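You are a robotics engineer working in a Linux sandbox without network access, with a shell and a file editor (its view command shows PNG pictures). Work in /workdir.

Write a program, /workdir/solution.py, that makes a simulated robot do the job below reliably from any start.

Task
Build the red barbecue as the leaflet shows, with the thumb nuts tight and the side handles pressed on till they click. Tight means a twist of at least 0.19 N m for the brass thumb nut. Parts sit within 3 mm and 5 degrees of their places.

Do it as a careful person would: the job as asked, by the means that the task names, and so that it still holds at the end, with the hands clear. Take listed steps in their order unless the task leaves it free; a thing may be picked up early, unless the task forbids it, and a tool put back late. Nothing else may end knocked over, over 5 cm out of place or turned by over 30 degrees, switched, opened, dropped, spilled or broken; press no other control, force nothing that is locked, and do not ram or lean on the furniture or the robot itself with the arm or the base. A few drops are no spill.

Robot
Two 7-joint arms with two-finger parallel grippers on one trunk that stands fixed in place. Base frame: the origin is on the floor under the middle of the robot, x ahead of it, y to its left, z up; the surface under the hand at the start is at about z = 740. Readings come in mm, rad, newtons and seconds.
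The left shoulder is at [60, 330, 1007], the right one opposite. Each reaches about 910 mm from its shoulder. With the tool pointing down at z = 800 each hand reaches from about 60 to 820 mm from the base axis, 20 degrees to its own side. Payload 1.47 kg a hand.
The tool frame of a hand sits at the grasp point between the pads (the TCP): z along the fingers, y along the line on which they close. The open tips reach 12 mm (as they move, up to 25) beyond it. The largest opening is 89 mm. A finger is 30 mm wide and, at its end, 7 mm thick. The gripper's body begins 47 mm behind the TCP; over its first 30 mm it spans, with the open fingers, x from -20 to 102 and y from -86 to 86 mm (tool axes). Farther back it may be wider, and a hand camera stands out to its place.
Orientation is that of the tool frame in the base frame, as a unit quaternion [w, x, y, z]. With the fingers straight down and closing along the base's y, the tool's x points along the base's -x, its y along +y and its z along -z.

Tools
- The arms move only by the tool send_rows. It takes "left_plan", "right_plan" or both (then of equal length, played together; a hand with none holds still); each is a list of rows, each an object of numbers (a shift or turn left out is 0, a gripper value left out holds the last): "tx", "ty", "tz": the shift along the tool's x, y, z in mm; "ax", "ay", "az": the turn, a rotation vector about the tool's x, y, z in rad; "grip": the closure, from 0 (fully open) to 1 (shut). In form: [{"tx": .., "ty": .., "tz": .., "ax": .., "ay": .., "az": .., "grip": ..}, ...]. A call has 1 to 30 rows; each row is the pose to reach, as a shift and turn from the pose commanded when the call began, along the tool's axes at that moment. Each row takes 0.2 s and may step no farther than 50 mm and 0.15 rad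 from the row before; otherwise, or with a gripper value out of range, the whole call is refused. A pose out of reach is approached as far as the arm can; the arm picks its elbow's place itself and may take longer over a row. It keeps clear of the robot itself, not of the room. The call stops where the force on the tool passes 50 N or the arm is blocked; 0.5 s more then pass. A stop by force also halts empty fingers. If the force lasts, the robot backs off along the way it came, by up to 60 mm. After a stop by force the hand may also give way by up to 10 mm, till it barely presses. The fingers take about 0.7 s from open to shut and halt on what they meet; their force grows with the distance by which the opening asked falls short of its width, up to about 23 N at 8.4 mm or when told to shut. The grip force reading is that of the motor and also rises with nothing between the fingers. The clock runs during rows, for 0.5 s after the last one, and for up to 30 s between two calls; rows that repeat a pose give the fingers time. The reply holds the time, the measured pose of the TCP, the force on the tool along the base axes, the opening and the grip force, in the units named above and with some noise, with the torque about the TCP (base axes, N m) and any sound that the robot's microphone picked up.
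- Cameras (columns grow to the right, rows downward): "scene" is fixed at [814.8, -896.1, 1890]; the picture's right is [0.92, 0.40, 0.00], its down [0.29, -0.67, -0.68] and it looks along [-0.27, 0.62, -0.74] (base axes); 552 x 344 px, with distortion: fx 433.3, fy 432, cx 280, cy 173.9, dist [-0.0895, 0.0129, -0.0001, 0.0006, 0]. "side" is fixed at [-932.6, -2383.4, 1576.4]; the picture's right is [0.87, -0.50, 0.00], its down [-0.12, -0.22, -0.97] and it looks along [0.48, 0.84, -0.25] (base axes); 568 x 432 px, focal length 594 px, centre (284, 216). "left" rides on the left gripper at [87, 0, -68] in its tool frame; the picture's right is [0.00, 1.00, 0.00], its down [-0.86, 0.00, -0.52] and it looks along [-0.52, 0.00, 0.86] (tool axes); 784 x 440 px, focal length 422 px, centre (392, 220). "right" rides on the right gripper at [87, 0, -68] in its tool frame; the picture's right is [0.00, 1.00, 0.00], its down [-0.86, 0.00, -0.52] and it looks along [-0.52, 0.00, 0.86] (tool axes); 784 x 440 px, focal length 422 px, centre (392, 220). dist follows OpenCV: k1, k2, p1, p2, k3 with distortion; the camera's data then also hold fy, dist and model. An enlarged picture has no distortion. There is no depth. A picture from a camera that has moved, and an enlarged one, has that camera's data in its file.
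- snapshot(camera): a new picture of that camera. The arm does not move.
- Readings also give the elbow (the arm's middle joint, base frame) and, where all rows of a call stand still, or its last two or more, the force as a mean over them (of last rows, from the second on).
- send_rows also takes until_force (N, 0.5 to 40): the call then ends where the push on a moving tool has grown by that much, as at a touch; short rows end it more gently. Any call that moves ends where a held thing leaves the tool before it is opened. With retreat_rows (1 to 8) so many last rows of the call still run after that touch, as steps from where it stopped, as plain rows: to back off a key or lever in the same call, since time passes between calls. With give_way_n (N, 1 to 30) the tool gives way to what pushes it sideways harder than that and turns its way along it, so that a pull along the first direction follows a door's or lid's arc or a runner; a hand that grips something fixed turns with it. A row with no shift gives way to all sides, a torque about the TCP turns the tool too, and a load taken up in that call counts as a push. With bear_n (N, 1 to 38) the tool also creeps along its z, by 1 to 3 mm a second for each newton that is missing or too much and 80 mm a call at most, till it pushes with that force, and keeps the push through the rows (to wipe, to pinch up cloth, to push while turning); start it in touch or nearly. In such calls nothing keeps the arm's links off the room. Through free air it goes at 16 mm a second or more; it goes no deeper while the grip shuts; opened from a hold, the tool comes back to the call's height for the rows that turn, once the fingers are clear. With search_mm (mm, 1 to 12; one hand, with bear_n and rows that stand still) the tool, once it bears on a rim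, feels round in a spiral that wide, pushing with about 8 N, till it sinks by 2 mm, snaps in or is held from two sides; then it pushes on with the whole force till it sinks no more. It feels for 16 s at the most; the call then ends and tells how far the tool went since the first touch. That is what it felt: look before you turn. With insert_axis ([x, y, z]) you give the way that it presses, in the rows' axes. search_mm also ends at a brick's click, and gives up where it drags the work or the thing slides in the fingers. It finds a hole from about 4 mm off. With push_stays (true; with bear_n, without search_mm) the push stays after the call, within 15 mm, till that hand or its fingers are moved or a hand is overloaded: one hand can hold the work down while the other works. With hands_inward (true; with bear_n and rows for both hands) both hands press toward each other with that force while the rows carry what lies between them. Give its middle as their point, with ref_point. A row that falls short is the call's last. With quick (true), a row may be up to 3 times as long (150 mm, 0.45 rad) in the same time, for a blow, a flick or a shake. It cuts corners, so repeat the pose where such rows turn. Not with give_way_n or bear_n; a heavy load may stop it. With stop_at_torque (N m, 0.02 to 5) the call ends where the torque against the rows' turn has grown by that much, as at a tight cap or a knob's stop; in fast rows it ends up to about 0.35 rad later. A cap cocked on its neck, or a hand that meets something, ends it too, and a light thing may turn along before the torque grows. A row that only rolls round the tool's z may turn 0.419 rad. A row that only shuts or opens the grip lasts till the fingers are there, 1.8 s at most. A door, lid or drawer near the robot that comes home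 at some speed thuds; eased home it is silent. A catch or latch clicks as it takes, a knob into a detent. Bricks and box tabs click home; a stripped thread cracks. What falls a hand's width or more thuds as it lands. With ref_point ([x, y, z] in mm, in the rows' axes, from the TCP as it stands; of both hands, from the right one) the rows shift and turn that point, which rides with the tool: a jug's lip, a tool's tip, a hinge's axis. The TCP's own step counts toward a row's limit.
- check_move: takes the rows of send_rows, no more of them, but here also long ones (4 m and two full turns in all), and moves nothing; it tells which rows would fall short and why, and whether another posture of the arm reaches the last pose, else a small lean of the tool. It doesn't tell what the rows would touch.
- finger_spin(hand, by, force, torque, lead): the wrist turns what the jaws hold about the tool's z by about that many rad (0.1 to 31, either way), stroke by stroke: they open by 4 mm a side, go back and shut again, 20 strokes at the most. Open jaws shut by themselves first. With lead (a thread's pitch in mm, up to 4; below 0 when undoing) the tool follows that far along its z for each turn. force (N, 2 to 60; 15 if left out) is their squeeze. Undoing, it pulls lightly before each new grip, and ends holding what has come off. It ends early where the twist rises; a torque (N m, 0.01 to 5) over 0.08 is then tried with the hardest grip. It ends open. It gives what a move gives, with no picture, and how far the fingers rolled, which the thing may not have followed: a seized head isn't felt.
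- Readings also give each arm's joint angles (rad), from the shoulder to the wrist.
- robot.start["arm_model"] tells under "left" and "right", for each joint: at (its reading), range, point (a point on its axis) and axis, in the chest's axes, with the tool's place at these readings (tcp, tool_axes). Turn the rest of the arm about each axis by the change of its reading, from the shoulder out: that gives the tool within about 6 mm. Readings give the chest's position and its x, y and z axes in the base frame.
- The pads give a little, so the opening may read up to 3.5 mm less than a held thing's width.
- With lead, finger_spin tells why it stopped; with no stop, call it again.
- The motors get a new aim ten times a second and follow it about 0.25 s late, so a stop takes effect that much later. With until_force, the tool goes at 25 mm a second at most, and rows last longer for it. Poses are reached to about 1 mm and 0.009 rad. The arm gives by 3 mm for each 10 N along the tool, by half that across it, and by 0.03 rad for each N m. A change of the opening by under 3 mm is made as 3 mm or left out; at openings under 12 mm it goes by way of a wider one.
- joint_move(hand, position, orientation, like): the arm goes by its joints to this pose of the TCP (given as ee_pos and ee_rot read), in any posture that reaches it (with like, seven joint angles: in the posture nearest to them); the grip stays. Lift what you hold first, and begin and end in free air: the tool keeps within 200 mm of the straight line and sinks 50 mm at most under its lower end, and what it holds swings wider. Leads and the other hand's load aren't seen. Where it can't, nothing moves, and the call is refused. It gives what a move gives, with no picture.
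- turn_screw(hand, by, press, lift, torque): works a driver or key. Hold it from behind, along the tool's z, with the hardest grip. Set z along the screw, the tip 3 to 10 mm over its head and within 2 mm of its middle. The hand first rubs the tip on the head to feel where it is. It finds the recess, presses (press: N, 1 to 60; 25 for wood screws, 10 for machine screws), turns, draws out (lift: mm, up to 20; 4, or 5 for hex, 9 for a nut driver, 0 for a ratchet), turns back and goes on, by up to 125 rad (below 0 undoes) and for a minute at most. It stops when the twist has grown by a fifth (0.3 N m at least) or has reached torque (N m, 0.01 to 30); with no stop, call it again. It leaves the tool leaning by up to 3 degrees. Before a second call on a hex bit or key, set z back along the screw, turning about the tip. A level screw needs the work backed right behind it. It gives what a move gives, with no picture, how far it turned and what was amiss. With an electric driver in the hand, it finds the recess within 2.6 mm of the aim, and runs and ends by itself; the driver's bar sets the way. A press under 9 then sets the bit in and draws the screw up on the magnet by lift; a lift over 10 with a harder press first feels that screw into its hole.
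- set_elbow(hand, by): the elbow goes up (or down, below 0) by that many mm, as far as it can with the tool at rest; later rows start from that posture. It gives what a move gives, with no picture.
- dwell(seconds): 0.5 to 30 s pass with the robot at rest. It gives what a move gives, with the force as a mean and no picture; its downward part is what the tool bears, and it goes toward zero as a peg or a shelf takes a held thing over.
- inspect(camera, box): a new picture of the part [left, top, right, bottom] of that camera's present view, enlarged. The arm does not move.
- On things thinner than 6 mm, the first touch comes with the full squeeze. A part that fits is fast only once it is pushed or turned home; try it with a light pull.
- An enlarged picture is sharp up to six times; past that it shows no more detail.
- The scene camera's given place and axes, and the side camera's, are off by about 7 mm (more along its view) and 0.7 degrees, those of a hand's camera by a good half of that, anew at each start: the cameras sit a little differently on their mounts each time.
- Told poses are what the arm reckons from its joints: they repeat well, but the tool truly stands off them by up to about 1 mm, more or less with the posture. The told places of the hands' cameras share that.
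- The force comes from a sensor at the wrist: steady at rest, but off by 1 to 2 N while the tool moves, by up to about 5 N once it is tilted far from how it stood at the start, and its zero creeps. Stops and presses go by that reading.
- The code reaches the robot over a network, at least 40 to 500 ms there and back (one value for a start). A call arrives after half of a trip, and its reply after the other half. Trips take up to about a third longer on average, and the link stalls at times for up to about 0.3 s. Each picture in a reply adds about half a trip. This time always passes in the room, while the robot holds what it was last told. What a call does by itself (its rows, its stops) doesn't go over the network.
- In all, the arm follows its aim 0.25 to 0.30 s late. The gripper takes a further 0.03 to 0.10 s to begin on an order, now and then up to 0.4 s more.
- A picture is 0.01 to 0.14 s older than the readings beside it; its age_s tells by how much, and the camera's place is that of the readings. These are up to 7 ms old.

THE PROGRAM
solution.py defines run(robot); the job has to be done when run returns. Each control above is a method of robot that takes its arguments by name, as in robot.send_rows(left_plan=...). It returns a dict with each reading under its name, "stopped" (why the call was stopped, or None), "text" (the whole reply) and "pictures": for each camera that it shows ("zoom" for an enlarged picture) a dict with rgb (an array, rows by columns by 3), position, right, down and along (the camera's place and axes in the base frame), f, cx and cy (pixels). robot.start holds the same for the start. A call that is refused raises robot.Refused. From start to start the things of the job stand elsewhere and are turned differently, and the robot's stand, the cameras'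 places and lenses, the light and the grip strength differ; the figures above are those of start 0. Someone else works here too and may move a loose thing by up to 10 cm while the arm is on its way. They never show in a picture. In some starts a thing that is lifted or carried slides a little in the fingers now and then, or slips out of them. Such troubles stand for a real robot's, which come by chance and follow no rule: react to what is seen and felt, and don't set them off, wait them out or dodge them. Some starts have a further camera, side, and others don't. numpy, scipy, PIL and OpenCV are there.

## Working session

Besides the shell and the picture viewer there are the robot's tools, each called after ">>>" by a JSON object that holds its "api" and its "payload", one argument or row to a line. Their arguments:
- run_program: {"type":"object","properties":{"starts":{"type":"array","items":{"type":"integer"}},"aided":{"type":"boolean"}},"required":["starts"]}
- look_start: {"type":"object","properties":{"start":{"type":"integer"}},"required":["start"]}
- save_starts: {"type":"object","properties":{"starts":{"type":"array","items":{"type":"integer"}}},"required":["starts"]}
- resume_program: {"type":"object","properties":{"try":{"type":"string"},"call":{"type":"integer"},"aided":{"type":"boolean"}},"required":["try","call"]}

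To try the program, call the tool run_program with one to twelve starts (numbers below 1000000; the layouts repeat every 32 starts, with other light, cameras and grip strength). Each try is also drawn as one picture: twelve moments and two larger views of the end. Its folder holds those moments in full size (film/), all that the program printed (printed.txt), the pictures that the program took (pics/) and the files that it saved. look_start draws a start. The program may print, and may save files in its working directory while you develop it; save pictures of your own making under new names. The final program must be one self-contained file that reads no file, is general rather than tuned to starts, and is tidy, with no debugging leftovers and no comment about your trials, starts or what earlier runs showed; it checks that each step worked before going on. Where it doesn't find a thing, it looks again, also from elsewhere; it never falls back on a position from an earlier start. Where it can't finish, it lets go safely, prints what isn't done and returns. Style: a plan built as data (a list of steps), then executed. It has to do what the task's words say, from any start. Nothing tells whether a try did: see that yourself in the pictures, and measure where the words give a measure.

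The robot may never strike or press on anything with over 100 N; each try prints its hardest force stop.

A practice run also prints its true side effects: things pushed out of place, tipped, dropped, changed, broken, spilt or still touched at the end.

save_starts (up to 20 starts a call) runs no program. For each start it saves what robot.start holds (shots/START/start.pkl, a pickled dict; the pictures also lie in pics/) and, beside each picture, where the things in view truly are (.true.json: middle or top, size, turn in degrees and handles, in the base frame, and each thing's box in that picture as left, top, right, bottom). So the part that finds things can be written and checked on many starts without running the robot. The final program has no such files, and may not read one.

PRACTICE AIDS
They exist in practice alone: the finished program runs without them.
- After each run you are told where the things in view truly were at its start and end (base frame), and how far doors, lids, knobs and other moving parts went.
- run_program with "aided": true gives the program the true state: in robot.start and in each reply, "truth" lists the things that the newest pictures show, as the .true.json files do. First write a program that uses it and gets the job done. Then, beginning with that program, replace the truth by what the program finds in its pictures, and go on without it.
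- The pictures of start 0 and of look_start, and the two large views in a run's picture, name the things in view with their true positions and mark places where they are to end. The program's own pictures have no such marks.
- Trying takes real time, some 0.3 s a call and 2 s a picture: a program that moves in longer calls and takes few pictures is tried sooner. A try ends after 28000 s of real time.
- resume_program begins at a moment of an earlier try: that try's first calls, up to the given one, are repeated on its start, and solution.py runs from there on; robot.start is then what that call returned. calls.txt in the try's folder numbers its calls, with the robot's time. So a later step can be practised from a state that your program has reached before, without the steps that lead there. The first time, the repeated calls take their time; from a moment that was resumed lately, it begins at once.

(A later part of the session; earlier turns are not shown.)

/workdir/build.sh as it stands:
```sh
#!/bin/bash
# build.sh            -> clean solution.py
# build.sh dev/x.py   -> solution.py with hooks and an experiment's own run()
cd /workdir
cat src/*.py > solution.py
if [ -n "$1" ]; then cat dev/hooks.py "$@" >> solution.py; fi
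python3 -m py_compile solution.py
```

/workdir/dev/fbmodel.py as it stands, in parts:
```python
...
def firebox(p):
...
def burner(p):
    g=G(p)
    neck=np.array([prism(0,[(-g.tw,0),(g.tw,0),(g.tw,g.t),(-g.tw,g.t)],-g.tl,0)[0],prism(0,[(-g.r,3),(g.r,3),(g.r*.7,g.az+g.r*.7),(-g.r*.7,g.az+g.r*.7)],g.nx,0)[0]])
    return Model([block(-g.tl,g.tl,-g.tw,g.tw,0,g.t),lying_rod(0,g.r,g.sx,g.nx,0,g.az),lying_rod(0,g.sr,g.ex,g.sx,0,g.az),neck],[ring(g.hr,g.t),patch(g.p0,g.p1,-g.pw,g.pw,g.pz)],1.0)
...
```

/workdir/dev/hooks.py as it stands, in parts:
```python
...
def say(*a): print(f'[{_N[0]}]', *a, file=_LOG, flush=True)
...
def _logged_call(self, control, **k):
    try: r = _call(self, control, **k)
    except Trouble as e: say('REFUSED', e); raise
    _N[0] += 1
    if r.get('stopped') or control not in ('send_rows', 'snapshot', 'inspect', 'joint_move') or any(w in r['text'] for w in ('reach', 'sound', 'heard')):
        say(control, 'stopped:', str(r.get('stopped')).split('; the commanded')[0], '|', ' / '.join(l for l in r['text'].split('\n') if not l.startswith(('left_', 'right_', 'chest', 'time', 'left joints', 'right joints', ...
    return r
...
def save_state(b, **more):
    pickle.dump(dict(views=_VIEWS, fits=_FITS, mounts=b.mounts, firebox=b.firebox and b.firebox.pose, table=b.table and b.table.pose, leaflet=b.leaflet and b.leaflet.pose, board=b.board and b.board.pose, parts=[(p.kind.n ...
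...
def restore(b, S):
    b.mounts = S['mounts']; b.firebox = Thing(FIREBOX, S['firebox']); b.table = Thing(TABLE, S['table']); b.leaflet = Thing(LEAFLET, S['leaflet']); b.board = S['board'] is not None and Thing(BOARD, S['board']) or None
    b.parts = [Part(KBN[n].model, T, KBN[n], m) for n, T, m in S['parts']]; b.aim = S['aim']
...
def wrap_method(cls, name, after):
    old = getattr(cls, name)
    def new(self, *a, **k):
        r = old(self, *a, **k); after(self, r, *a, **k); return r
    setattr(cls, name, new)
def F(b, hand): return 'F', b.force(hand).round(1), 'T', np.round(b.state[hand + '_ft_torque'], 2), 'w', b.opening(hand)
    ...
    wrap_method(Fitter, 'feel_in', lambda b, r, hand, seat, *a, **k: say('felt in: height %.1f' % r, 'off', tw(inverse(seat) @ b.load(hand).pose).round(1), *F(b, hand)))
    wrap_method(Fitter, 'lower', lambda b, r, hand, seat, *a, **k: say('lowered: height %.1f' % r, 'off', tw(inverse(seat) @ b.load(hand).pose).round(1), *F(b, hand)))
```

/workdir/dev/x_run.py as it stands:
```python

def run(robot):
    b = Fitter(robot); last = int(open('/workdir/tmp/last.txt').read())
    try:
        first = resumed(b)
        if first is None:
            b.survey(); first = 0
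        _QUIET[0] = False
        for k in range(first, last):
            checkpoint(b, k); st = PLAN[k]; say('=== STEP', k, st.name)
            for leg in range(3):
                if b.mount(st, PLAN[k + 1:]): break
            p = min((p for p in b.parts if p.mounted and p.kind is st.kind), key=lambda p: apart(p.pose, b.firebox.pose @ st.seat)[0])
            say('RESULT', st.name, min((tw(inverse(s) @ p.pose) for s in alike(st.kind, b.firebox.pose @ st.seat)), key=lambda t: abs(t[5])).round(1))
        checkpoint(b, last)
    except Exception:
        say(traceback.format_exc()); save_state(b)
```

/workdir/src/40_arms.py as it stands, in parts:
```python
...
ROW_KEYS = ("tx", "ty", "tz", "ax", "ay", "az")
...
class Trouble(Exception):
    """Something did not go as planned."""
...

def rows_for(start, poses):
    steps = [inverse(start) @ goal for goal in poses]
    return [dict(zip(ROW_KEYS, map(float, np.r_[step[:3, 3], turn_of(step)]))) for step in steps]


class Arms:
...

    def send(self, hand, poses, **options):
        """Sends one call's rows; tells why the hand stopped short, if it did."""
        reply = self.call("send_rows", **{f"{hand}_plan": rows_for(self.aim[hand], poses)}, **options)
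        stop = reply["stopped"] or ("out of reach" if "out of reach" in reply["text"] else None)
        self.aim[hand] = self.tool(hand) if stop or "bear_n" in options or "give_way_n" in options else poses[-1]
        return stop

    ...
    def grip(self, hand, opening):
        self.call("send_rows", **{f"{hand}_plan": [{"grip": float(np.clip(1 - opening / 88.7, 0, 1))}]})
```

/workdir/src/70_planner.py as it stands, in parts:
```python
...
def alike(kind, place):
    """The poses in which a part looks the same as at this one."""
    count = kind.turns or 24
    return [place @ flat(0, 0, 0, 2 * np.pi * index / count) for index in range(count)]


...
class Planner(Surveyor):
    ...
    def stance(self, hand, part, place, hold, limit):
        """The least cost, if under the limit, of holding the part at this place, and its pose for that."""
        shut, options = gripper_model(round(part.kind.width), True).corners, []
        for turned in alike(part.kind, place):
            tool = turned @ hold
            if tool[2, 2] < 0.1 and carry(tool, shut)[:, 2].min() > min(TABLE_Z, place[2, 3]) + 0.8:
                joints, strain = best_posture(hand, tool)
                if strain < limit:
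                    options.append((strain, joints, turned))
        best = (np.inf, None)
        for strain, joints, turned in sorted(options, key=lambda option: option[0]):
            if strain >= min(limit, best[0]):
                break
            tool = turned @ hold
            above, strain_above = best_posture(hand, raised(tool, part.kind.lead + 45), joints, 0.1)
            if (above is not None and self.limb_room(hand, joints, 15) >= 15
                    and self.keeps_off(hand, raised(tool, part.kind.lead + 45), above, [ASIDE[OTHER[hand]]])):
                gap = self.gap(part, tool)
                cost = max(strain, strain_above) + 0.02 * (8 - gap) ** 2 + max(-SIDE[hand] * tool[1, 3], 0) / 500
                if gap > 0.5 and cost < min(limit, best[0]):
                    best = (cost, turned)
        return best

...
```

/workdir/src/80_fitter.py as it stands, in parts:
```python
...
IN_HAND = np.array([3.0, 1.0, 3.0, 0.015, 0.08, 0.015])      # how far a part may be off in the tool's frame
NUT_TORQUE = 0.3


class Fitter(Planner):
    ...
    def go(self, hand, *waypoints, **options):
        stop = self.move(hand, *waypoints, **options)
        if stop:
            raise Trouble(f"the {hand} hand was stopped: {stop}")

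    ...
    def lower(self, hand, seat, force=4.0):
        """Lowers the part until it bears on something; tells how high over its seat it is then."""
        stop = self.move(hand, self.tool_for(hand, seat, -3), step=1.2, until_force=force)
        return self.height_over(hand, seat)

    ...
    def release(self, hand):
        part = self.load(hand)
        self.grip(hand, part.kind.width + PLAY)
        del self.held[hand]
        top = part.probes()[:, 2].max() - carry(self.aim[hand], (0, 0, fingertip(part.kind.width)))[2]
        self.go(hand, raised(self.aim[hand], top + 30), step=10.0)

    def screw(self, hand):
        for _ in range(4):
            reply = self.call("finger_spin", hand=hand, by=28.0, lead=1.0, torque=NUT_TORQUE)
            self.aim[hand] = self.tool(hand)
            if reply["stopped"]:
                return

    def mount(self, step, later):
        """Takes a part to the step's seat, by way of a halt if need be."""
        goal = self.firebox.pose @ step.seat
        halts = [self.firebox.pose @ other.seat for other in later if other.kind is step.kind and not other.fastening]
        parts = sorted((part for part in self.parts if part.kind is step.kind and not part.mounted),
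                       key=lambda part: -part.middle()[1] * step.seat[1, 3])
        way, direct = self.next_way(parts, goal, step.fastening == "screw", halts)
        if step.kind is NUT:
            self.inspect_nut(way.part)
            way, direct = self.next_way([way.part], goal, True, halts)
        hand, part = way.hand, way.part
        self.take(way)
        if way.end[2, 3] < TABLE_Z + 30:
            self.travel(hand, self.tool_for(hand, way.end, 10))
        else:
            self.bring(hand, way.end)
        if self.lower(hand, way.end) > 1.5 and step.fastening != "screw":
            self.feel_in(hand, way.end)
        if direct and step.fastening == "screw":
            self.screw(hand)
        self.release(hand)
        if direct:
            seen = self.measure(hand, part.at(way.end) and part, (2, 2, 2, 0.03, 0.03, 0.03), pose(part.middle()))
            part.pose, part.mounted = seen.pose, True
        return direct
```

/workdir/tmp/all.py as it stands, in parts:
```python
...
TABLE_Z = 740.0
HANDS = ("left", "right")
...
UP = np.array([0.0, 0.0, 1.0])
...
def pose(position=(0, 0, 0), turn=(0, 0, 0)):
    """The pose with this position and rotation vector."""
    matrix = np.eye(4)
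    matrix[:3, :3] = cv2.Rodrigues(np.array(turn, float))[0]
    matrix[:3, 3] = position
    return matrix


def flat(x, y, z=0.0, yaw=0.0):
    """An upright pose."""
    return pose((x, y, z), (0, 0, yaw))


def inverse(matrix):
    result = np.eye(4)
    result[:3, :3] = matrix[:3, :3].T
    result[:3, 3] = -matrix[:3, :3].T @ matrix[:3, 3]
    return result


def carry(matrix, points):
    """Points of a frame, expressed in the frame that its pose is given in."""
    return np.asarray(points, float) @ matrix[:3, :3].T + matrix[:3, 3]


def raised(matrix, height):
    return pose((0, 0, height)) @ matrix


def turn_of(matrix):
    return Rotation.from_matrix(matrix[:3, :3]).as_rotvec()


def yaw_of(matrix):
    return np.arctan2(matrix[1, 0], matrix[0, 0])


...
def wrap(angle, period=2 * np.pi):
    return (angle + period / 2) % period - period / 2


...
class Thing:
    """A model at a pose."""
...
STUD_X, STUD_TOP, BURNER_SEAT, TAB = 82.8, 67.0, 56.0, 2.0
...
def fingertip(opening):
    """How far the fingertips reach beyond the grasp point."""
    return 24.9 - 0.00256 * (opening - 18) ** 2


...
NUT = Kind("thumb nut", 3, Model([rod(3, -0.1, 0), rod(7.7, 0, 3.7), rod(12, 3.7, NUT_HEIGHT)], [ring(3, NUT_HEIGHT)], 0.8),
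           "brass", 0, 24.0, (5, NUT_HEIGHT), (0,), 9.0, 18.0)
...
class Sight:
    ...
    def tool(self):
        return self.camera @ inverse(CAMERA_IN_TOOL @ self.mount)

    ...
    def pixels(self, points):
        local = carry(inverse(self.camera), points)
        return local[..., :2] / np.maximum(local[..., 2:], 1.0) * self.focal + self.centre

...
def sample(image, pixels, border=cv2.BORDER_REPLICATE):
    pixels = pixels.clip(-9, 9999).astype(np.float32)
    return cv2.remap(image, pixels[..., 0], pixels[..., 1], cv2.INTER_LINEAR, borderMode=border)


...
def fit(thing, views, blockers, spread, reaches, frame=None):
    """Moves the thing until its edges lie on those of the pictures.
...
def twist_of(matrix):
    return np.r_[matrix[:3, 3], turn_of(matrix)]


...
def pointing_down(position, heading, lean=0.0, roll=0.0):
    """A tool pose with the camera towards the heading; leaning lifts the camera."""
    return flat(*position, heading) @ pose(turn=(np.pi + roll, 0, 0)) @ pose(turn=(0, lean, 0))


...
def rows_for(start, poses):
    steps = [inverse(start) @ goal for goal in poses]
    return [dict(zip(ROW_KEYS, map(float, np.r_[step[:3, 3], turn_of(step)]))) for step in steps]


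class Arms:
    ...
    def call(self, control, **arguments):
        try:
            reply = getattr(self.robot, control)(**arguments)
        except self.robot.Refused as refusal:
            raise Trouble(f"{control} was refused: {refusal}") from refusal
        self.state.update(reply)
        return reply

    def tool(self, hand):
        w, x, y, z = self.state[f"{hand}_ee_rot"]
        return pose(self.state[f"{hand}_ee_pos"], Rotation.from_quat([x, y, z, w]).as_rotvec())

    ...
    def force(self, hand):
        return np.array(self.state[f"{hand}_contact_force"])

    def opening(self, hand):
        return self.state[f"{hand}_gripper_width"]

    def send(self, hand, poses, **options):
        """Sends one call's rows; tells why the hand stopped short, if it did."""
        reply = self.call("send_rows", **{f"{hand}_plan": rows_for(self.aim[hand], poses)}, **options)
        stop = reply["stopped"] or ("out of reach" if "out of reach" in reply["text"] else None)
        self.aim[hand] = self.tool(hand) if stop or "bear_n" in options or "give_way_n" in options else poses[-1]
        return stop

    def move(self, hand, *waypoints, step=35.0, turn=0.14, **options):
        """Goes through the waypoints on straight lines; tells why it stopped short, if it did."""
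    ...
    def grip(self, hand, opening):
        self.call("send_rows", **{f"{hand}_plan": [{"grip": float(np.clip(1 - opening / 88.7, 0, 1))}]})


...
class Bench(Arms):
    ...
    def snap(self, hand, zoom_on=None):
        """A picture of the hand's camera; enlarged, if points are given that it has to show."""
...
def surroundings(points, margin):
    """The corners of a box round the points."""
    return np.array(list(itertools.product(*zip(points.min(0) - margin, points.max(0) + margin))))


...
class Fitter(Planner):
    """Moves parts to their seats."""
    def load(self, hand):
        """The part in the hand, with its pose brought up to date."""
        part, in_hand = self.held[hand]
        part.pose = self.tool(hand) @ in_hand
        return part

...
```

```bash
cd /workdir && grep -v "dwell\|  fit" runs/020_start65/dev.txt | cut -c1-200; cat runs/020_start65/printed.txt
```

```text
[4] start [-1.7  1.8  0.1] raw 0.030 about nut 0.010
[5] 0 0.35 0.358 [-0.4  0.3 -0.7] raw 0.110 about nut 0.106 24.1 27.8
[6] 0 0.28 0.287 [-1.1  1.2  0. ] raw 0.130 about nut 0.117 24.4 28.2
[7] 0 0.21 0.220 [ 0.1  0.7 -0.7] raw 0.160 about nut 0.154 24.4 27.8
[8] 0 0.14 0.151 [-0.9  1.7 -0.2] raw 0.250 about nut 0.233 24.4 27.8
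[9] 0 0.07 0.077 [-0.1  1.3 -0.3] raw 0.200 about nut 0.188 24.9 28.2
[10] 0 -0.00 0.007 [-0.6  1.2 -0.3] raw 0.130 about nut 0.119 24.9 28.0
[11] 0 -0.07 -0.059 [ 0.3  1.5 -0.4] raw 0.170 about nut 0.156 24.9 27.6
[12] 0 -0.14 -0.135 [-0.1  1.5 -0.1] raw 0.120 about nut 0.107 24.9 27.5
[13] 0 -0.21 -0.207 [ 0.4  1.1 -0.3] raw 0.070 about nut 0.059 24.9 28.5
[14] 0 -0.28 -0.273 [-0.   1.  -0.4] raw 0.080 about nut 0.071 24.4 27.9
[15] 0 -0.35 -0.338 [ 0.1  1.4 -0.4] raw 0.210 about nut 0.197 24.1 27.6
[16] 0 -0.42 -0.409 [-1.5  0.6  0.1] raw 0.260 about nut 0.260 24.4 28.2
[20] start [-1.1  1.5  0.4] raw 0.050 about nut 0.033
[21] 1 0.35 0.354 [-1.3  1.6  0. ] raw 0.150 about nut 0.131 24.9 27.3
[22] 1 0.28 0.285 [-2.4  2.4  0.2] raw 0.070 about nut 0.043 24.4 27.8
[23] 1 0.21 0.216 [-1.2  2.6  0.6] raw 0.120 about nut 0.095 24.4 27.8
[24] 1 0.14 0.147 [-1.4  2.2  0.1] raw 0.190 about nut 0.168 24.4 27.8
[25] 1 0.07 0.081 [-0.5  1.2 -0.2] raw 0.250 about nut 0.239 24.9 27.4
[26] 1 -0.00 0.009 [-1.   1.8  0.1] raw 0.210 about nut 0.194 24.9 28.0
[27] 1 -0.07 -0.061 [-0.4  1.6 -0.5] raw 0.150 about nut 0.135 24.9 27.6
[28] 1 -0.14 -0.133 [ 0.3  1.4 -0. ] raw 0.150 about nut 0.137 24.9 28.2
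[29] 1 -0.21 -0.205 [-1.   2.8  0.3] raw 0.110 about nut 0.086 24.9 28.0
[30] 1 -0.28 -0.277 [-1.   3.2  0. ] raw 0.010 about nut -0.016 24.4 27.7
[31] 1 -0.35 -0.346 [-1.1  2.9  0.3] raw 0.170 about nut 0.148 24.1 27.7
[32] 1 -0.42 -0.411 [ 0.7  2.  -0.2] raw 0.290 about nut 0.271 24.4 28.0
[36] start [-0.6  2.2 -0.5] raw 0.020 about nut -0.001
[37] 2 0.35 0.360 [-1.7  2.5  0.1] raw 0.120 about nut 0.093 24.9 27.4
[38] 2 0.28 0.287 [-1.5  2.3 -0.1] raw 0.100 about nut 0.076 24.9 28.1
[39] 2 0.21 0.216 [-1.3  2.6 -0.1] raw 0.090 about nut 0.064 24.4 28.0
[40] 2 0.14 0.147 [-1.5  3.1  0.2] raw 0.180 about nut 0.149 24.1 27.7
[41] 2 0.07 0.081 [ 1.   2.7 -0.5] raw 0.310 about nut 0.286 24.4 28.1
[42] 2 -0.00 0.007 [-1.   2.7  0. ] raw 0.270 about nut 0.244 24.9 28.0
[43] 2 -0.07 -0.063 [-1.   3.6  0.3] raw 0.170 about nut 0.135 24.9 27.7
[44] 2 -0.14 -0.127 [-0.7  3.  -0.2] raw 0.180 about nut 0.152 24.9 28.0
[45] 2 -0.21 -0.207 [-1.1  3.5  0.3] raw 0.110 about nut 0.080 24.9 28.0
[46] 2 -0.28 -0.275 [-0.4  3.2 -0.3] raw 0.080 about nut 0.053 24.4 27.5
[47] 2 -0.35 -0.344 [ 0.7  2.1 -0.7] raw 0.120 about nut 0.100 24.4 28.0
[48] 2 -0.42 -0.409 [ 0.4  1.8 -0.7] raw 0.220 about nut 0.204 24.4 28.2
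[52] start [-1.6  2.7  0.3] raw 0.050 about nut 0.019
[53] 3 0.35 0.358 [-1.4  2.4  0.2] raw 0.160 about nut 0.133 24.9 28.2
[54] 3 0.28 0.289 [-2.3  3.3  0.4] raw 0.140 about nut 0.100 24.9 28.0
[55] 3 0.21 0.218 [-1.2  2.3  0.3] raw 0.060 about nut 0.036 24.4 28.0
[56] 3 0.14 0.151 [-1.6  3.2  0.3] raw 0.190 about nut 0.158 24.1 27.5
[57] 3 0.07 0.083 [-1.4  2.9  0.4] raw 0.310 about nut 0.282 24.4 27.4
[58] 3 -0.00 0.009 [-1.7  3.   0.3] raw 0.260 about nut 0.230 24.9 28.4
[59] 3 -0.07 -0.061 [-1.8  2.9  0.6] raw 0.170 about nut 0.144 24.9 28.4
[60] 3 -0.14 -0.131 [ 1.   2.4 -0.2] raw 0.160 about nut 0.137 24.9 28.1
[61] 3 -0.21 -0.203 [ 0.6  2.7 -0.5] raw 0.170 about nut 0.144 24.9 27.9
[62] 3 -0.28 -0.275 [0.1 2.7 0.1] raw 0.130 about nut 0.106 24.9 27.8
[63] 3 -0.35 -0.344 [ 1.   2.8 -0.4] raw 0.080 about nut 0.052 24.4 27.8
[64] 3 -0.42 -0.413 [ 1.2  2.3 -0.1] raw 0.200 about nut 0.177 24.4 28.1
[64] time: 578.1
left_ee_pos: [673.9, 112.9, 834.5]
left_ee_rot: [-0.002, 0.984, -0.18, 0.0]
left_contact_force: [1.1, 2.4, -0.1]
left_mean force: [0.76, 2.5, 0.0]
left_ft_torque: [0.15, -0.05, 0.2]
left_gripper_width: 24.4
left_grasp_force: 28.1
left_joint angles: [0.272, 0.761, 0.099, 1.332, -0.084, 1.056, 0.024]
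left_elbow: [290.0, 261.0, 1183.0]
right_ee_pos: [450.8, -23.5, 1106.7]
right_ee_rot: [0.247, -0.249, 0.934, 0.066]
right_contact_force: [0.4, 0.2, -0.1]
right_mean force: [0.43, 0.35, -0.01]
right_ft_torque: [-0.03, 0.02, -0.01]
right_gripper_width: 29.9
right_grasp_force: 0.1
right_joint angles: [1.613, -0.457, -0.759, 2.128, -0.592, 0.913, -2.571]
right_elbow: [100.0, -423.0, 1287.1]
left joints allow a turn about the tool's z of: [3.316, -3.316]
chest position: [-0.1, 0.1, 1006.9]
chest axes: [[1.0, 0.0, 0.0], [0.0, 1.0, -0.0001], [0.0, 0.0001, 1.0]]
```

```bash
cd /workdir && cat > dev/x_nut4.py <<'E'

def run(robot):
    b = Fitter(robot); S = pickle.load(open('/workdir/runs/017_start65/ck.pkl', 'rb'))[3]; aim = dict(b.aim); restore(b, S); b.aim = aim
    h = 'left'; Fb = b.firebox.pose
    axis = flat(*carry(b.aim[h], (9, 0, 0))[:2], 0, yaw_of(Fb))
    def at(a, tip=69.5, d=9.0): return axis @ flat(0, 0, 0, a) @ pointing_down((-d, 0, 740 + tip + fingertip(24)), 0)
    def tq():
        f = b.force(h); t0 = np.array(b.state[h + '_ft_torque']); t = t0 + np.cross(b.tool(h)[:3, 3] - axis[:3, 3] - (0, 0, 810), f) / 1000
        return t[2]
    def stroke(A, B, tip, d, n):
        b.grip(h, 29); b.move(h, at(0, tip, d), at(A, tip, d), step=3); b.grip(h, 0); b.send(h, [b.aim[h]] * 2); out = ['%.2f' % tq()]
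        for a in np.linspace(A, B, n + 1)[1:]:
            b.send(h, [at(a, tip, d)] * 2); out.append('%.2f' % tq())
        say('tip', tip, 'd', d, A, B, *out, 'F', b.force(h).round(1), b.opening(h))
    stroke(0.3, -0.3, 66, 6, 12)
    stroke(0.3, -0.3, 66, 6, 12)
    stroke(0.18, -0.18, 63, 0, 9)
    stroke(0.18, -0.18, 63, 0, 9)
    stroke(0.18, -0.18, 63, 0, 9)
    stroke(-0.3, 0.3, 66, 6, 15)
    stroke(0.3, -0.3, 66, 6, 15)
    stroke(0.3, -0.3, 66, 6, 15)
    b.grip(h, 29); b.move(h, at(0, 66, 6)); b.move(h, raised(b.aim[h], 20)); b.snap(h, surroundings(carry(axis, [(0, 0, 810)]), 15))
    save_state(b)
E
./build.sh dev/x_nut4.py
```

```text
(no output)
```

>>> {"api": "resume_program", "payload": {
  "try": "019_start65",
  "call": 269
}}

```text
start 65: the program ran to its end; ended at 641 s after 132 calls; force stops 0; side effects: none; picture: runs/021_start65/film.png
truly, at the start (base frame, mm): red firebox middle [591.0, -23.0, 796.0], turned -87.0 degrees; short burner tube middle [368.0, -307.0, 749.0], turned -81.0 degrees; short heat tent middle [588.0, -492.0, 750.0], turned -3.0 degrees; narrow iron grate middle [386.0, 309.0, 746.0], turned -94.0 degrees; short burner tube middle [379.0, -375.0, 749.0], turned -85.0 degrees; short heat tent middle [681.0, -478.0, 750.0], turned -3.0 degrees; narrow iron grate middle [424.0, 467.0, 746.0], turned -90.0 degrees; short burner tube middle [365.0, -451.0, 749.0], turned -82.0 degrees; short heat tent middle [844.0, -482.0, 750.0], turned -47.0 degrees; narrow iron grate middle [635.0, 363.0, 746.0], turned -4.0 degrees; flame channel middle [339.0, 200.0, 747.0], turned 2.0 degrees; rack post middle [494.0, -523.0, 806.0], turned -88.0 degrees; flame channel middle [393.0, -104.0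, 747.0], turned -110.0 degrees; rack post middle [496.0, -573.0, 806.0], turned -88.0 degrees; warming rack middle [302.0, -40.0, 748.0], turned -90.0 degrees; grease cup middle [754.0, -315.0, 761.0], turned 99.0 degrees
truly, at the end (base frame, mm): red firebox middle [591.0, -22.0, 796.0], turned -87.0 degrees; short burner tube middle [595.0, 105.0, 804.0], turned -87.0 degrees; short heat tent middle [588.0, -492.0, 750.0], turned -3.0 degrees; narrow iron grate middle [386.0, 309.0, 746.0], turned -94.0 degrees; short burner tube middle [602.0, -13.0, 805.0], turned -87.0 degrees; short heat tent middle [681.0, -478.0, 750.0], turned -3.0 degrees; narrow iron grate middle [424.0, 467.0, 746.0], turned -90.0 degrees; short burner tube middle [608.0, -130.0, 805.0], turned -87.0 degrees; short heat tent middle [844.0, -482.0, 750.0], turned -47.0 degrees; narrow iron grate middle [635.0, 363.0, 746.0], turned -4.0 degrees; flame channel middle [339.0, 200.0, 747.0], turned 2.0 degrees; rack post middle [494.0, -523.0, 806.0], turned -88.0 degrees; flame channel middle [393.0, -104.0, 747.0], turned -110.0 degrees; rack post middle [496.0, -573.0, 806.0], turned -88.0 degrees; warming rack middle [302.0, -40.0, 748.0], turned -90.0 degrees; grease cup middle [754.0, -315.0, 761.0], turned 99.0 degrees
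```

```bash
cd /workdir && grep -v "dwell\|  fit" runs/021_start65/dev.txt | cut -c1-200; cat runs/021_start65/printed.txt; cp $(ls runs/021_start65/pics/*zoom.png | tail -1) tmp/a.png
```

```text
[16] tip 66 d 6 0.3 -0.3 0.03 0.11 0.12 0.24 0.18 0.17 0.18 0.11 0.08 0.09 0.03 0.14 0.24 F [-0.2  0.3 -0.3] 24.1
[32] tip 66 d 6 0.3 -0.3 -0.02 0.15 0.23 0.24 0.22 0.23 0.15 0.13 0.12 0.07 0.11 -0.02 0.11 F [-0.1  0.5 -0.3] 24.4
[45] tip 63 d 0 0.18 -0.18 0.08 0.21 0.24 0.26 0.15 0.23 0.13 0.15 0.15 0.08 F [-0.1 -0.5  0.1] 24.9
[58] tip 63 d 0 0.18 -0.18 0.00 0.15 0.29 0.24 0.22 0.26 0.18 0.12 0.15 0.13 F [ 0.4 -0.4 -0.2] 24.9
[71] tip 63 d 0 0.18 -0.18 -0.01 0.19 0.20 0.26 0.23 0.21 0.16 0.18 0.14 0.17 F [-0.3 -0.4 -0.3] 24.9
[90] tip 66 d 6 -0.3 0.3 0.01 -0.20 -0.19 -0.15 -0.13 -0.14 -0.08 -0.07 -0.02 -0.01 0.01 -0.08 -0.18 -0.20 -0.22 -0.14 F [-0.1 -1.  -0.3] 24.9
[109] tip 66 d 6 0.3 -0.3 -0.01 0.07 0.07 0.15 0.21 0.20 0.25 0.23 0.22 0.20 0.19 0.14 0.10 0.11 0.06 -0.02 F [ 0.1  0.2 -0.5] 24.4
[128] tip 66 d 6 0.3 -0.3 -0.01 0.09 -0.00 0.09 0.17 0.22 0.33 0.18 0.26 0.16 0.15 0.17 0.10 0.04 0.09 0.05 F [-1.2  2.   0.2] 24.9
```

View /workdir/tmp/a.png

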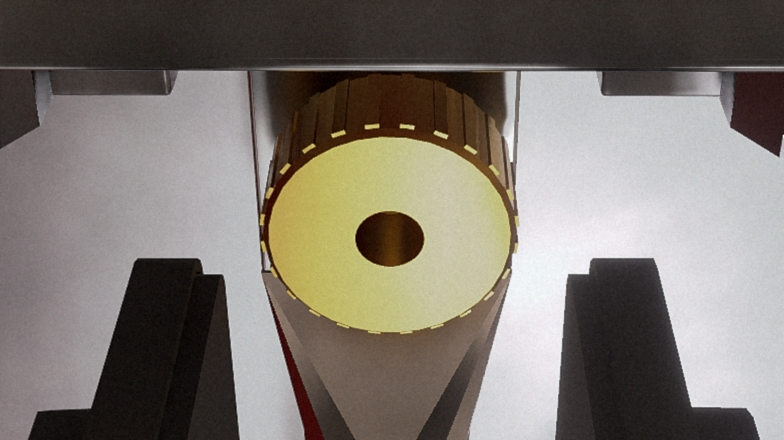

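```bash
cd /workdir
cat > dev/x_nut5.py <<'E'

def run(robot):
    b = Fitter(robot); S = pickle.load(open('/workdir/runs/017_start65/ck.pkl', 'rb'))[3]; aim = dict(b.aim); restore(b, S); b.aim = aim
    h = 'left'; Fb = b.firebox.pose
    axis = flat(*carry(b.aim[h], (9, 0, 0))[:2], 0, yaw_of(Fb))
    def at(a, tip=69.5, d=8.0): return axis @ flat(0, 0, 0, a) @ pointing_down((-d, 0, 740 + tip + fingertip(24)), 0)
    nut = Thing(NUT.model, raised(axis, 798))
    def phase(label):
        b.grip(h, 29); b.move(h, at(0, 69.5), step=3); b.move(h, at(0, 85), step=8); v = b.snap(h, surroundings(carry(axis, [(0, 0, 810)]), 15))
        P = fit(nut, [v], [], (1, 1, .3, .003, .003, 0), (2, 1, .5)).pose
        th = np.arange(720) * np.pi / 360; best = []
        for r in (11.8, 12.1, 12.4):
            g = sample(v.rgb.astype(np.float32).mean(2), v.pixels(carry(P, np.c_[r * np.cos(th), r * np.sin(th), th * 0 + 14.6]))[None])[0]
            z = (g * np.cos(th).clip(0) * np.exp(-24j * th)).sum(); best.append('%.3f (%.0f)' % (-np.angle(z) / 24, abs(z)))
        say(label, 'phase', *best); b.move(h, at(0, 69.5), step=5)
    op = 1 - 29 / 88.7
    def strokes(n, A, tip, d, parts, **k):
        b.move(h, at(A, tip, d), step=3); poses, grips = [], []
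        for _ in range(n):
            poses += [at(a, tip, d) for a in np.linspace(A, -A, parts + 1)] + [at(a, tip, d) for a in np.linspace(-A, A, 3 if k.get('quick') else parts + 1)]
            grips += [1.0] * (parts + 1) + [op] * (3 if k.get('quick') else parts + 1)
        r = rows_for(b.aim[h], poses)
        for row, g in zip(r, grips): row['grip'] = g
        t = b.state['time']; rep = b.call('send_rows', left_plan=r, **k); b.aim[h] = b.tool(h) if rep['stopped'] else poses[-1]; say('took %.1f' % (b.state['time'] - t), *F(b, h))
    phase('start')
    strokes(1, 0.3, 66.5, 6, 12); phase('slow')
    strokes(1, 0.3, 66.5, 6, 12); phase('slow')
    strokes(2, 0.3, 66.5, 6, 5); phase('medium')
    strokes(5, 0.4, 69.5, 8, 2, quick=True); phase('quick')
    strokes(5, 0.4, 69.5, 8, 2, quick=True); phase('quick')
    strokes(5, 0.4, 69.5, 8, 2, quick=True, stop_at_torque=0.15); phase('quick')
    strokes(1, 0.3, 66.5, 6, 12, stop_at_torque=0.2); phase('slow stop')
    strokes(1, 0.3, 66.5, 6, 12, stop_at_torque=0.24); phase('slow stop')
    strokes(1, 0.3, 66.5, 6, 12, stop_at_torque=0.28); phase('slow stop')
    b.move(h, at(0.12, 64, 0), step=3); r = b.call('finger_spin', hand=h, by=0.2, torque=0.3, force=40); b.aim[h] = b.tool(h); say(wrap(yaw_of(inverse(axis) @ b.tool(h)))); phase('spin')
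    save_state(b)
E
./build.sh dev/x_nut5.py
```

```text
(no output)
```

>>> {"api": "resume_program", "payload": {
  "try": "019_start65",
  "call": 269
}}

```text
start 65: the program ran to its end; ended at 620 s after 75 calls; force stops 0; side effects: none; picture: runs/022_start65/film.png
truly, at the start (base frame, mm): red firebox middle [591.0, -23.0, 796.0], turned -87.0 degrees; short burner tube middle [368.0, -307.0, 749.0], turned -81.0 degrees; short heat tent middle [588.0, -492.0, 750.0], turned -3.0 degrees; narrow iron grate middle [386.0, 309.0, 746.0], turned -94.0 degrees; short burner tube middle [379.0, -375.0, 749.0], turned -85.0 degrees; short heat tent middle [681.0, -478.0, 750.0], turned -3.0 degrees; narrow iron grate middle [424.0, 467.0, 746.0], turned -90.0 degrees; short burner tube middle [365.0, -451.0, 749.0], turned -82.0 degrees; short heat tent middle [844.0, -482.0, 750.0], turned -47.0 degrees; narrow iron grate middle [635.0, 363.0, 746.0], turned -4.0 degrees; flame channel middle [339.0, 200.0, 747.0], turned 2.0 degrees; rack post middle [494.0, -523.0, 806.0], turned -88.0 degrees; flame channel middle [393.0, -104.0, 747.0], turned -110.0 degrees; rack post middle [496.0, -573.0, 806.0], turned -88.0 degrees; warming rack middle [302.0, -40.0, 748.0], turned -90.0 degrees; grease cup middle [754.0, -315.0, 761.0], turned 99.0 degrees
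truly, at the end (base frame, mm): red firebox middle [591.0, -23.0, 796.0], turned -87.0 degrees; short burner tube middle [595.0, 105.0, 804.0], turned -87.0 degrees; short heat tent middle [588.0, -492.0, 750.0], turned -3.0 degrees; narrow iron grate middle [386.0, 309.0, 746.0], turned -94.0 degrees; short burner tube middle [602.0, -13.0, 805.0], turned -87.0 degrees; short heat tent middle [681.0, -478.0, 750.0], turned -3.0 degrees; narrow iron grate middle [424.0, 467.0, 746.0], turned -90.0 degrees; short burner tube middle [608.0, -130.0, 805.0], turned -87.0 degrees; short heat tent middle [844.0, -482.0, 750.0], turned -47.0 degrees; narrow iron grate middle [635.0, 363.0, 746.0], turned -4.0 degrees; flame channel middle [339.0, 200.0, 747.0], turned 2.0 degrees; rack post middle [494.0, -523.0, 806.0], turned -88.0 degrees; flame channel middle [393.0, -104.0, 747.0], turned -110.0 degrees; rack post middle [496.0, -573.0, 806.0], turned -88.0 degrees; warming rack middle [302.0, -40.0, 748.0], turned -90.0 degrees; grease cup middle [754.0, -315.0, 761.0], turned 99.0 degrees
```

```bash
cd /workdir && grep -v "dwell\|  fit" runs/022_start65/dev.txt | cut -c1-300; cat runs/022_start65/printed.txt
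```

```text
[4] start phase 0.071 (43) 0.025 (67) -0.111 (7039)
[7] took 6.2 F [ 0.  -0.1 -0.3] T [0.02 0.01 0.03] w 28.4
[11] slow phase 0.110 (92) 0.121 (208) 0.005 (7453)
[14] took 6.3 F [ 0.1  0.  -0.3] T [0.01 0.03 0.01] w 28.4
[18] slow phase -0.042 (52) 0.080 (119) -0.055 (7448)
[21] took 6.6 F [ 0.1 -0.3 -0.1] T [0.05 0.02 0.01] w 28.7
[25] medium phase 0.089 (31) 0.095 (155) -0.063 (6698)
[28] took 8.2 F [-0.1 -0.4 -0.6] T [0.07 0.01 0.02] w 28.7
[32] quick phase 0.090 (14) 0.073 (133) -0.079 (7898)
[35] took 9.7 F [-0.1  0.1 -0.5] T [ 0.01 -0.01  0.02] w 28.7
[39] quick phase 0.117 (28) 0.081 (116) -0.083 (7252)
[42] send_rows stopped: stopped in row 3 (left hand): the torque grew by the amount asked | 
[42] took 1.4 F [ 0.2  0.6 -0.4] T [ 0.06  0.03 -0.02] w 24.4
[46] quick phase 0.055 (16) 0.085 (170) -0.086 (7765)
[49] send_rows stopped: stopped in row 5 (left hand): the torque grew by the amount asked | 
[49] took 1.8 F [-0.1  0.4  0. ] T [ 0.06  0.   -0.14] w 24.1
[53] slow stop phase 0.115 (95) 0.085 (215) -0.085 (7129)
[56] send_rows stopped: stopped in row 6 (left hand): the torque grew by the amount asked | 
[56] took 1.9 F [-0.4  0.7 -0.2] T [ 0.04  0.   -0.1 ] w 24.4
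[60] slow stop phase 0.123 (75) 0.086 (129) -0.087 (6716)
[63] send_rows stopped: stopped in row 6 (left hand): the torque grew by the amount asked | 
[63] took 2.2 F [-0.2  0.9 -0.1] T [-0.07  0.02 -0.04] w 24.4
[67] slow stop phase 0.121 (69) 0.067 (138) -0.089 (7333)
[70] finger_spin stopped: None | fingers rolled: 0.209 / strokes: 1
[70] -0.07894922942174576
[74] spin phase 0.115 (73) 0.072 (164) -0.095 (8284)
```

```bash
cd /workdir
python3 - <<'E'
p='src/80_fitter.py'; s=open(p).read()
a=s.index("    def screw(self, hand):"); b=s.index("    def mount(self")
s=s[:a]+'''    def strokes(self, hand, axis, stroke, count, **options):
        """Turns the nut on this axis with so many strokes; tells whether its twist stopped them."""
        def tool(angle):
            return axis @ flat(0, 0, 0, angle) @ pointing_down((-stroke.offset, 0, stroke.height + fingertip(NUT.width)), heading)

        heading = 0.0 if self.aim[hand][:3, 0] @ axis[:3, 0] > 0 else np.pi
        forth = [tool(angle) for angle in np.linspace(stroke.angle, -stroke.angle, stroke.rows + 1)]
        back = [tool(angle) for angle in (-stroke.angle, 0, stroke.angle)]
        self.go(hand, forth[0], step=4.0)
        stop = self.send(hand, (forth + back) * count, ([0] * len(forth) + [NUT_OPENING] * len(back)) * count,
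                         quick=True, **options)
        if stop:
            self.grip(hand, NUT_OPENING)
        if stop and "torque" not in stop:
            raise Trouble(f"turning the nut was stopped: {stop}")
        return bool(stop)

    def screw(self, hand):
        """Runs the nut in the hand down its stud and tightens it."""
        self.send(hand, [self.aim[hand]] * 3, bear_n=4.0)
        axis = flat(*self.load(hand).pose[:2, 3], TABLE_Z, yaw_of(self.firebox.pose))
        self.grip(hand, NUT_OPENING)
        for _ in range(18):
            if (self.strokes(hand, axis, RUNNING, 5, stop_at_torque=NUT_TORQUE)
                    and self.strokes(hand, axis, TESTING, 1, stop_at_torque=NUT_TORQUE)):
                self.strokes(hand, axis, TIGHTENING, 4)
                self.go(hand, axis @ pointing_down((0, 0, self.aim[hand][2, 3] - TABLE_Z),
                                                   0.0 if self.aim[hand][:3, 0] @ axis[:3, 0] > 0 else np.pi))
                return
        raise Trouble("the nut doesn't come tight")

    def press(self, hand, part):
        """Presses on the middle of the part with shut fingers until it clicks."""
        top = carry(part.pose, (0, 0, part.model.high[2]))
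        tool = pointing_down(top + UP * fingertip(0), yaw_of(self.aim[hand]))
        self.go(hand, raised(tool, 20))
        self.grip(hand, 0)
        self.go(hand, raised(tool, 6))
        self.move(hand, raised(tool, -6), step=1.2, until_force=4.0)
        for force in (12.0, 22.0, 34.0):
            self.send(hand, [self.aim[hand]] * 6, bear_n=force)
            if "click" in self.state["text"]:
                break
        self.go(hand, raised(tool, 30))

'''+s[b:]
s=s.replace('''NUT_TORQUE = 0.3
''','''NUT_TORQUE = 0.2
NUT_OPENING = 29.0


@dataclass
class Stroke:
    """A turn of the nut that keeps the fingers clear of the tent brackets and the burner."""
    angle: float        # to either side
    rows: int
    offset: float       # of the fingers' middle from the stud, towards the knobs
    height: float       # of the fingertips over the table


RUNNING, TESTING, TIGHTENING = Stroke(0.4, 2, 8.0, 69.5), Stroke(0.3, 12, 6.0, 67.0), Stroke(0.3, 3, 6.0, 67.0)
''')
s=s.replace('''        if self.lower(hand, way.end) > 1.5 and step.fastening != "screw":''','''        if self.lower(hand, way.end) > 1.5 + {"screw": 7.5, "click": 5}.get(step.fastening, 0):''')
s=s.replace('''        self.release(hand)
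        if direct:
''','''        self.release(hand)
        if direct and step.fastening == "click":
            self.press(hand, part)
        if direct:
            part.pose = way.end
''')
s=s.replace("part.at(way.end) and part","part")
open(p,'w').write(s)
p='src/40_arms.py'; s=open(p).read()
s=s.replace('''def rows_for(start, poses):
    steps = [inverse(start) @ goal for goal in poses]
    return [dict(zip(ROW_KEYS, map(float, np.r_[step[:3, 3], turn_of(step)]))) for step in steps]
''','''def closure(opening):
    return float(np.clip(1 - opening / 88.7, 0, 1))


def rows_for(start, poses, openings=()):
    rows = [dict(zip(ROW_KEYS, map(float, twist_of(inverse(start) @ goal)))) for goal in poses]
    for row, opening in zip(rows, openings):
        row["grip"] = closure(opening)
    return rows
''')
s=s.replace("def send(self, hand, poses, **options):","def send(self, hand, poses, openings=(), **options):").replace("rows_for(self.aim[hand], poses)}","rows_for(self.aim[hand], poses, openings)}")
s=s.replace('''[{"grip": float(np.clip(1 - opening / 88.7, 0, 1))}]''','''[{"grip": closure(opening)}]''')
open(p,'w').write(s)
p='src/70_planner.py'; s=open(p).read()
s=s.replace('''        for turned in alike(part.kind, place):
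            tool = turned @ hold
''','''        on_stud = part.kind is NUT and place[2, 3] > TABLE_Z + BURNER_SEAT
        for turned in alike(part.kind, place)[::12 if on_stud else 1]:
            tool = turned @ hold
''')
open(p,'w').write(s)
p='dev/hooks.py'; s=open(p).read()
s=s.replace("""or any(w in r['text'] for w in ('reach', 'sound', 'heard')):""","""or 'bear_n' in k or any(w in r['text'] for w in ('reach', 'sound', 'heard', 'click', 'thud')):""")
s=s.replace("""    wrap_method(Fitter, 'lower',""","""    wrap_method(Fitter, 'screw', lambda b, r, hand, *a: say('screwed', *F(b, hand), 't', b.state['time']))
    wrap_method(Fitter, 'lower',""")
s=s.replace("""'stopped in row')))[:600])""","""'stopped in row')))[:600], *[(h, self.force(h).round(1), self.tool(h)[2, 3]) for h in HANDS if 'bear_n' in k and h + '_plan' in k])""")
open(p,'w').write(s)
E
echo 20 > tmp/last.txt; echo "017_start65 3" > tmp/resume.txt; ./build.sh dev/x_run.py
```

```text
(no output)
```

>>> {"api": "resume_program", "payload": {
  "try": "017_start65",
  "call": 112
}}

```text
start 65: the program ran to its end; ended at 867 s after 218 calls; force stops 0; side effects: tg nut0 is still touched; picture: runs/023_start65/film.png
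truly, at the start (base frame, mm): red firebox middle [591.0, -23.0, 796.0], turned -87.0 degrees; short burner tube middle [368.0, -307.0, 749.0], turned -81.0 degrees; short heat tent middle [588.0, -492.0, 750.0], turned -3.0 degrees; narrow iron grate middle [386.0, 309.0, 746.0], turned -94.0 degrees; short burner tube middle [379.0, -375.0, 749.0], turned -85.0 degrees; short heat tent middle [681.0, -478.0, 750.0], turned -3.0 degrees; narrow iron grate middle [424.0, 467.0, 746.0], turned -90.0 degrees; short burner tube middle [365.0, -451.0, 749.0], turned -82.0 degrees; short heat tent middle [844.0, -482.0, 750.0], turned -47.0 degrees; narrow iron grate middle [635.0, 363.0, 746.0], turned -4.0 degrees; flame channel middle [339.0, 200.0, 747.0], turned 2.0 degrees; rack post middle [494.0, -523.0, 806.0], turned -88.0 degrees; flame channel middle [393.0, -104.0, 747.0], turned -110.0 degrees; rack post middle [496.0, -573.0, 806.0], turned -88.0 degrees; warming rack middle [302.0, -40.0, 748.0], turned -90.0 degrees; grease cup middle [754.0, -315.0, 761.0], turned 99.0 degrees
truly, at the end (base frame, mm): red firebox middle [593.0, -23.0, 796.0], turned -87.0 degrees; short burner tube middle [597.0, 105.0, 804.0], turned -87.0 degrees; short heat tent middle [588.0, -492.0, 750.0], turned -3.0 degrees; narrow iron grate middle [386.0, 309.0, 746.0], turned -94.0 degrees; short burner tube middle [602.0, -15.0, 804.0], turned -88.0 degrees; short heat tent middle [681.0, -478.0, 750.0], turned -3.0 degrees; narrow iron grate middle [424.0, 467.0, 746.0], turned -90.0 degrees; short burner tube middle [608.0, -131.0, 805.0], turned -87.0 degrees; short heat tent middle [844.0, -482.0, 750.0], turned -47.0 degrees; narrow iron grate middle [635.0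, 363.0, 746.0], turned -4.0 degrees; flame channel middle [339.0, 200.0, 747.0], turned 2.0 degrees; rack post middle [494.0, -523.0, 806.0], turned -88.0 degrees; flame channel middle [393.0, -104.0, 747.0], turned -110.0 degrees; rack post middle [496.0, -573.0, 806.0], turned -88.0 degrees; warming rack middle [302.0, -40.0, 748.0], turned -90.0 degrees; grease cup middle [754.0, -315.0, 761.0], turned 99.0 degrees
```

```bash
cd /workdir && grep -v "travel\|fit firebox" runs/023_start65/dev.txt | sed 's/stopped: stopped in row/row/; s/the force on the tool changed by as much as was asked/touch/' | cut -c1-400; cat runs/023_start65/printed.txt
```

```text
[112] resumed 017_start65 3 172.8 171.1
[112] CHECKPOINT 3 time 171.1 cpu 0 real 85
[112] === STEP 3 left thumb nut
[112] WAY right cost 1.75 lean 0.00 from [ 637. -295.  745.] to [367.   0. 740.] HALT
[117]    fit_nut match 0.64 [ 636.6 -294.6  742.6] tilt 0.18
[117] WAY right cost 1.75 lean 0.01 from [ 637. -295.  743.] to [367.   0. 740.] HALT
[120]    fit thumb nut [120] match 0.63 moved [ 1.5 -0.4 -1.1  0.7 -1.9  1.6]
[124] took F [0.  0.6 0.4] T [-0.08 -0.03 -0.01] w 25.2
[129] send_rows row 10 (right hand): touch | 
[129] lowered: height 2.0 off [-0.5  0.1  2.   0.   0.  -0.3] F [ 0.2  0.5 -0.3] T [-0.07  0.02 -0.01] w 24.4
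[131] WAY left cost 0.50 lean -0.00 from [367.  -0. 742.] to [682. 110. 798.] direct
[138]    fit_nut match 0.83 [365.8  -0.  741.3] tilt 0.05
[138] WAY left cost 0.50 lean 0.03 from [366.  -0. 741.] to [682. 110. 798.] direct
[143]    fit thumb nut [143] match 0.77 moved [ 0.5  0.7 -0.6 -0.4 -1.  -2. ]
[147] took F [ 0.4  0.1 -0.7] T [-0.02  0.06  0.  ] w 25.2
[153]    fit thumb nut [151, 153] match 0.63 moved [-1.2 -0.4 -0.3 15.  62.  -3.8]
[153]    fit - [151, 153] match 0.78 moved [ -0.5   0.6   1.3   4.  -18.6  -0.7]
[155] send_rows row 7 (left hand): touch | 
[155] lowered: height 7.7 off [-0.3 -0.1  7.7  0.2  1.  -3.1] F [-0.7  0.  -0.5] T [-0.02  0.04  0.01] w 24.9
[156] send_rows stopped: None |  ('left', array([-2.7,  1. ,  4.3]), np.float64(834.5))
[167] send_rows row 28 (left hand): the torque grew by the amount asked | 
[186] send_rows row 22 (left hand): the torque grew by the amount asked | 
[189] send_rows row 9 (left hand): the torque grew by the amount asked | 
[193] screwed F [ 0.1 -0.2 -0.3] T [0.02 0.01 0.01] w 29.3 t 416.3
[199]    fit thumb nut [196, 199] match 0.61 moved [ -1.2  -0.1  -0.9 -31.9  57.9  -3.9]
[199]    fit - [196, 199] match 0.78 moved [  0.1  -0.1   2.    3.9 -32.5  -0.1]
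[199] RESULT left thumb nut [ -1.3  -0.3   1.1 -26.6  26.8  -4.4]
[199] CHECKPOINT 4 time 423.8 cpu 22 real 395
[199] === STEP 4 middle thumb nut
[199] WAY right cost 1.02 lean 0.00 from [ 260. -549.  741.] to [688.  -8. 798.] direct
[203]    fit_nut match 0.74 [ 259.2 -548.7  741.1] tilt 0.02
[203] WAY right cost 1.01 lean 0.01 from [ 259. -549.  741.] to [688.  -8. 798.] direct
[206]    fit thumb nut [206] match 0.78 moved [ 0.1 -0.2 -0.9 -0.2  0.2 -2.4]
[210] took F [0.2 0.2 0. ] T [-0.05  0.01 -0.03] w 24.9
[218]    fit thumb nut [216, 218] match 0.63 moved [ 0.3  1.3  0.8 -4.5 41.   0.1]
[218]    fit - [216, 218] match 0.77 moved [ -0.1  -0.6  -0.2   5.  -19.    0.4]
[220] send_rows row 7 (right hand): touch | 
[220] lowered: height 7.8 off [ 0.3  0.1  7.8 -0.9 -1.9  3.6] F [-1.1 -0.5  0.4] T [-0.01 -0.07 -0.02] w 24.4
[221] send_rows stopped: None |  ('right', array([-1.8, -1. ,  3.1]), np.float64(834.9))
[254] send_rows row 21 (right hand): the torque grew by the amount asked | 
[257] send_rows row 4 (right hand): the torque grew by the amount asked | 
[261] screwed F [-0.2 -0.4  0.7] T [-0.03 -0.06 -0.03] w 29.6 t 632.1
[266]    fit thumb nut [264, 266] match 0.60 moved [ 0.2 -1.2  0.3 25.6 25.3  8.8]
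[266]    fit - [264, 266] match 0.81 moved [ -1.1   1.3   0.9  -1.9 -36.3   5.8]
[266] RESULT middle thumb nut [ -0.8   0.3   1.2  22.9 -12.1  15. ]
[266] CHECKPOINT 5 time 638.8 cpu 25 real 680
[266] === STEP 5 right thumb nut
[266] WAY right cost 0.71 lean 0.00 from [ 360. -570.  755.] to [ 694. -126.  798.] direct
[273]    fit_nut match 0.68 [ 359.5 -569.7  754.4] tilt 0.03
[273] WAY right cost 0.82 lean -0.03 from [ 360. -570.  754.] to [ 694. -126.  798.] direct
[277]    fit thumb nut [277] match 0.75 moved [-0.6  0.2 -0.5 -0.  -0.3 -3.1]
[281] took F [-0.4  0.3 -0.1] T [-0.05 -0.07 -0.04] w 24.9
[287]    fit thumb nut [285, 287] match 0.60 moved [-0.4  0.9  0.5  1.6 21.4 -1. ]
[287]    fit - [285, 287] match 0.80 moved [ -0.    1.4   0.7   7.9 -23.3   0.2]
[289] send_rows row 7 (right hand): touch | 
[289] lowered: height 7.6 off [0.  0.3 7.6 1.5 1.9 0.4] F [-0.2  0.1  0.4] T [-0.02 -0.08 -0.03] w 24.4
[290] send_rows stopped: None |  ('right', array([-1.8, -0.3,  3.4]), np.float64(834.1))
[293] send_rows row 10 (right hand): the torque grew by the amount asked | 
[330] Traceback (most recent call last):
  File "solution.py", line 1696, in run
    if b.mount(st, PLAN[k + 1:]): break
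       ~~~~~~~^^^^^^^^^^^^^^^^^^
  File "solution.py", line 1568, in mount
    self.screw(hand)
    ~~~~~~~~~~^^^^^^
  File "solution.py", line 1656, in new
    r = old(self, *a, **k); after(self, r, *a, **k); return r
  File "solution.py", line 1533, in screw
    raise Trouble("the nut doesn't come tight")
<run_path>.Trouble: the nut doesn't come tight
```

```bash
cd /workdir
python3 - <<'E'
p='src/80_fitter.py'; s=open(p).read()
s=s.replace('''        back = [tool(angle) for angle in (-stroke.angle, 0, stroke.angle)]
''','''        back = forth[::-1]
''').replace('''([0] * len(forth) + [NUT_OPENING] * len(back)) * count,
                         quick=True, **options)''','''([0] * len(forth) + [NUT_OPENING] * len(back)) * count,
                         **options)''')
s=s.replace("Stroke(0.4, 2, 8.0, 69.5), Stroke(0.3, 12, 6.0, 67.0), Stroke(0.3, 3, 6.0, 67.0)","Stroke(0.42, 6, 8.5, 69.5), Stroke(0.3, 12, 6.0, 67.0), Stroke(0.3, 5, 6.0, 67.0)")
s=s.replace("range(18)","range(32)").replace("RUNNING, 5,","RUNNING, 2,").replace("TIGHTENING, 4)","TIGHTENING, 2)")
open(p,'w').write(s)
p='dev/x_run.py'; s=open(p).read()
s=s.replace("last = int(open('/workdir/tmp/last.txt').read())","steps = list(eval(open('/workdir/tmp/last.txt').read())); last = steps[-1] + 1").replace("for k in range(first, last):","for k in [k for k in steps if k >= first]:")
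open(p,'w').write(s)
E
cat > tmp/log.sh <<'E'
#!/bin/bash
# log.sh RUN : the short form of a dev log
cd /workdir; d=$(ls -d runs/$1* | head -1)
grep -v "travel\|fit firebox\|CHECKP" $d/dev.txt | sed 's/stopped: stopped in row/row/; s/the force on the tool changed by as much as was asked/touch/; s/np.float64//g; s/array//g; s/  */ /g' | cut -c1-${2:-330}; cat $d/printed.txt
E
chmod +x tmp/log.sh; echo "range(6,20)" > tmp/last.txt; ./build.sh dev/x_run.py
```

```text
(no output)
```

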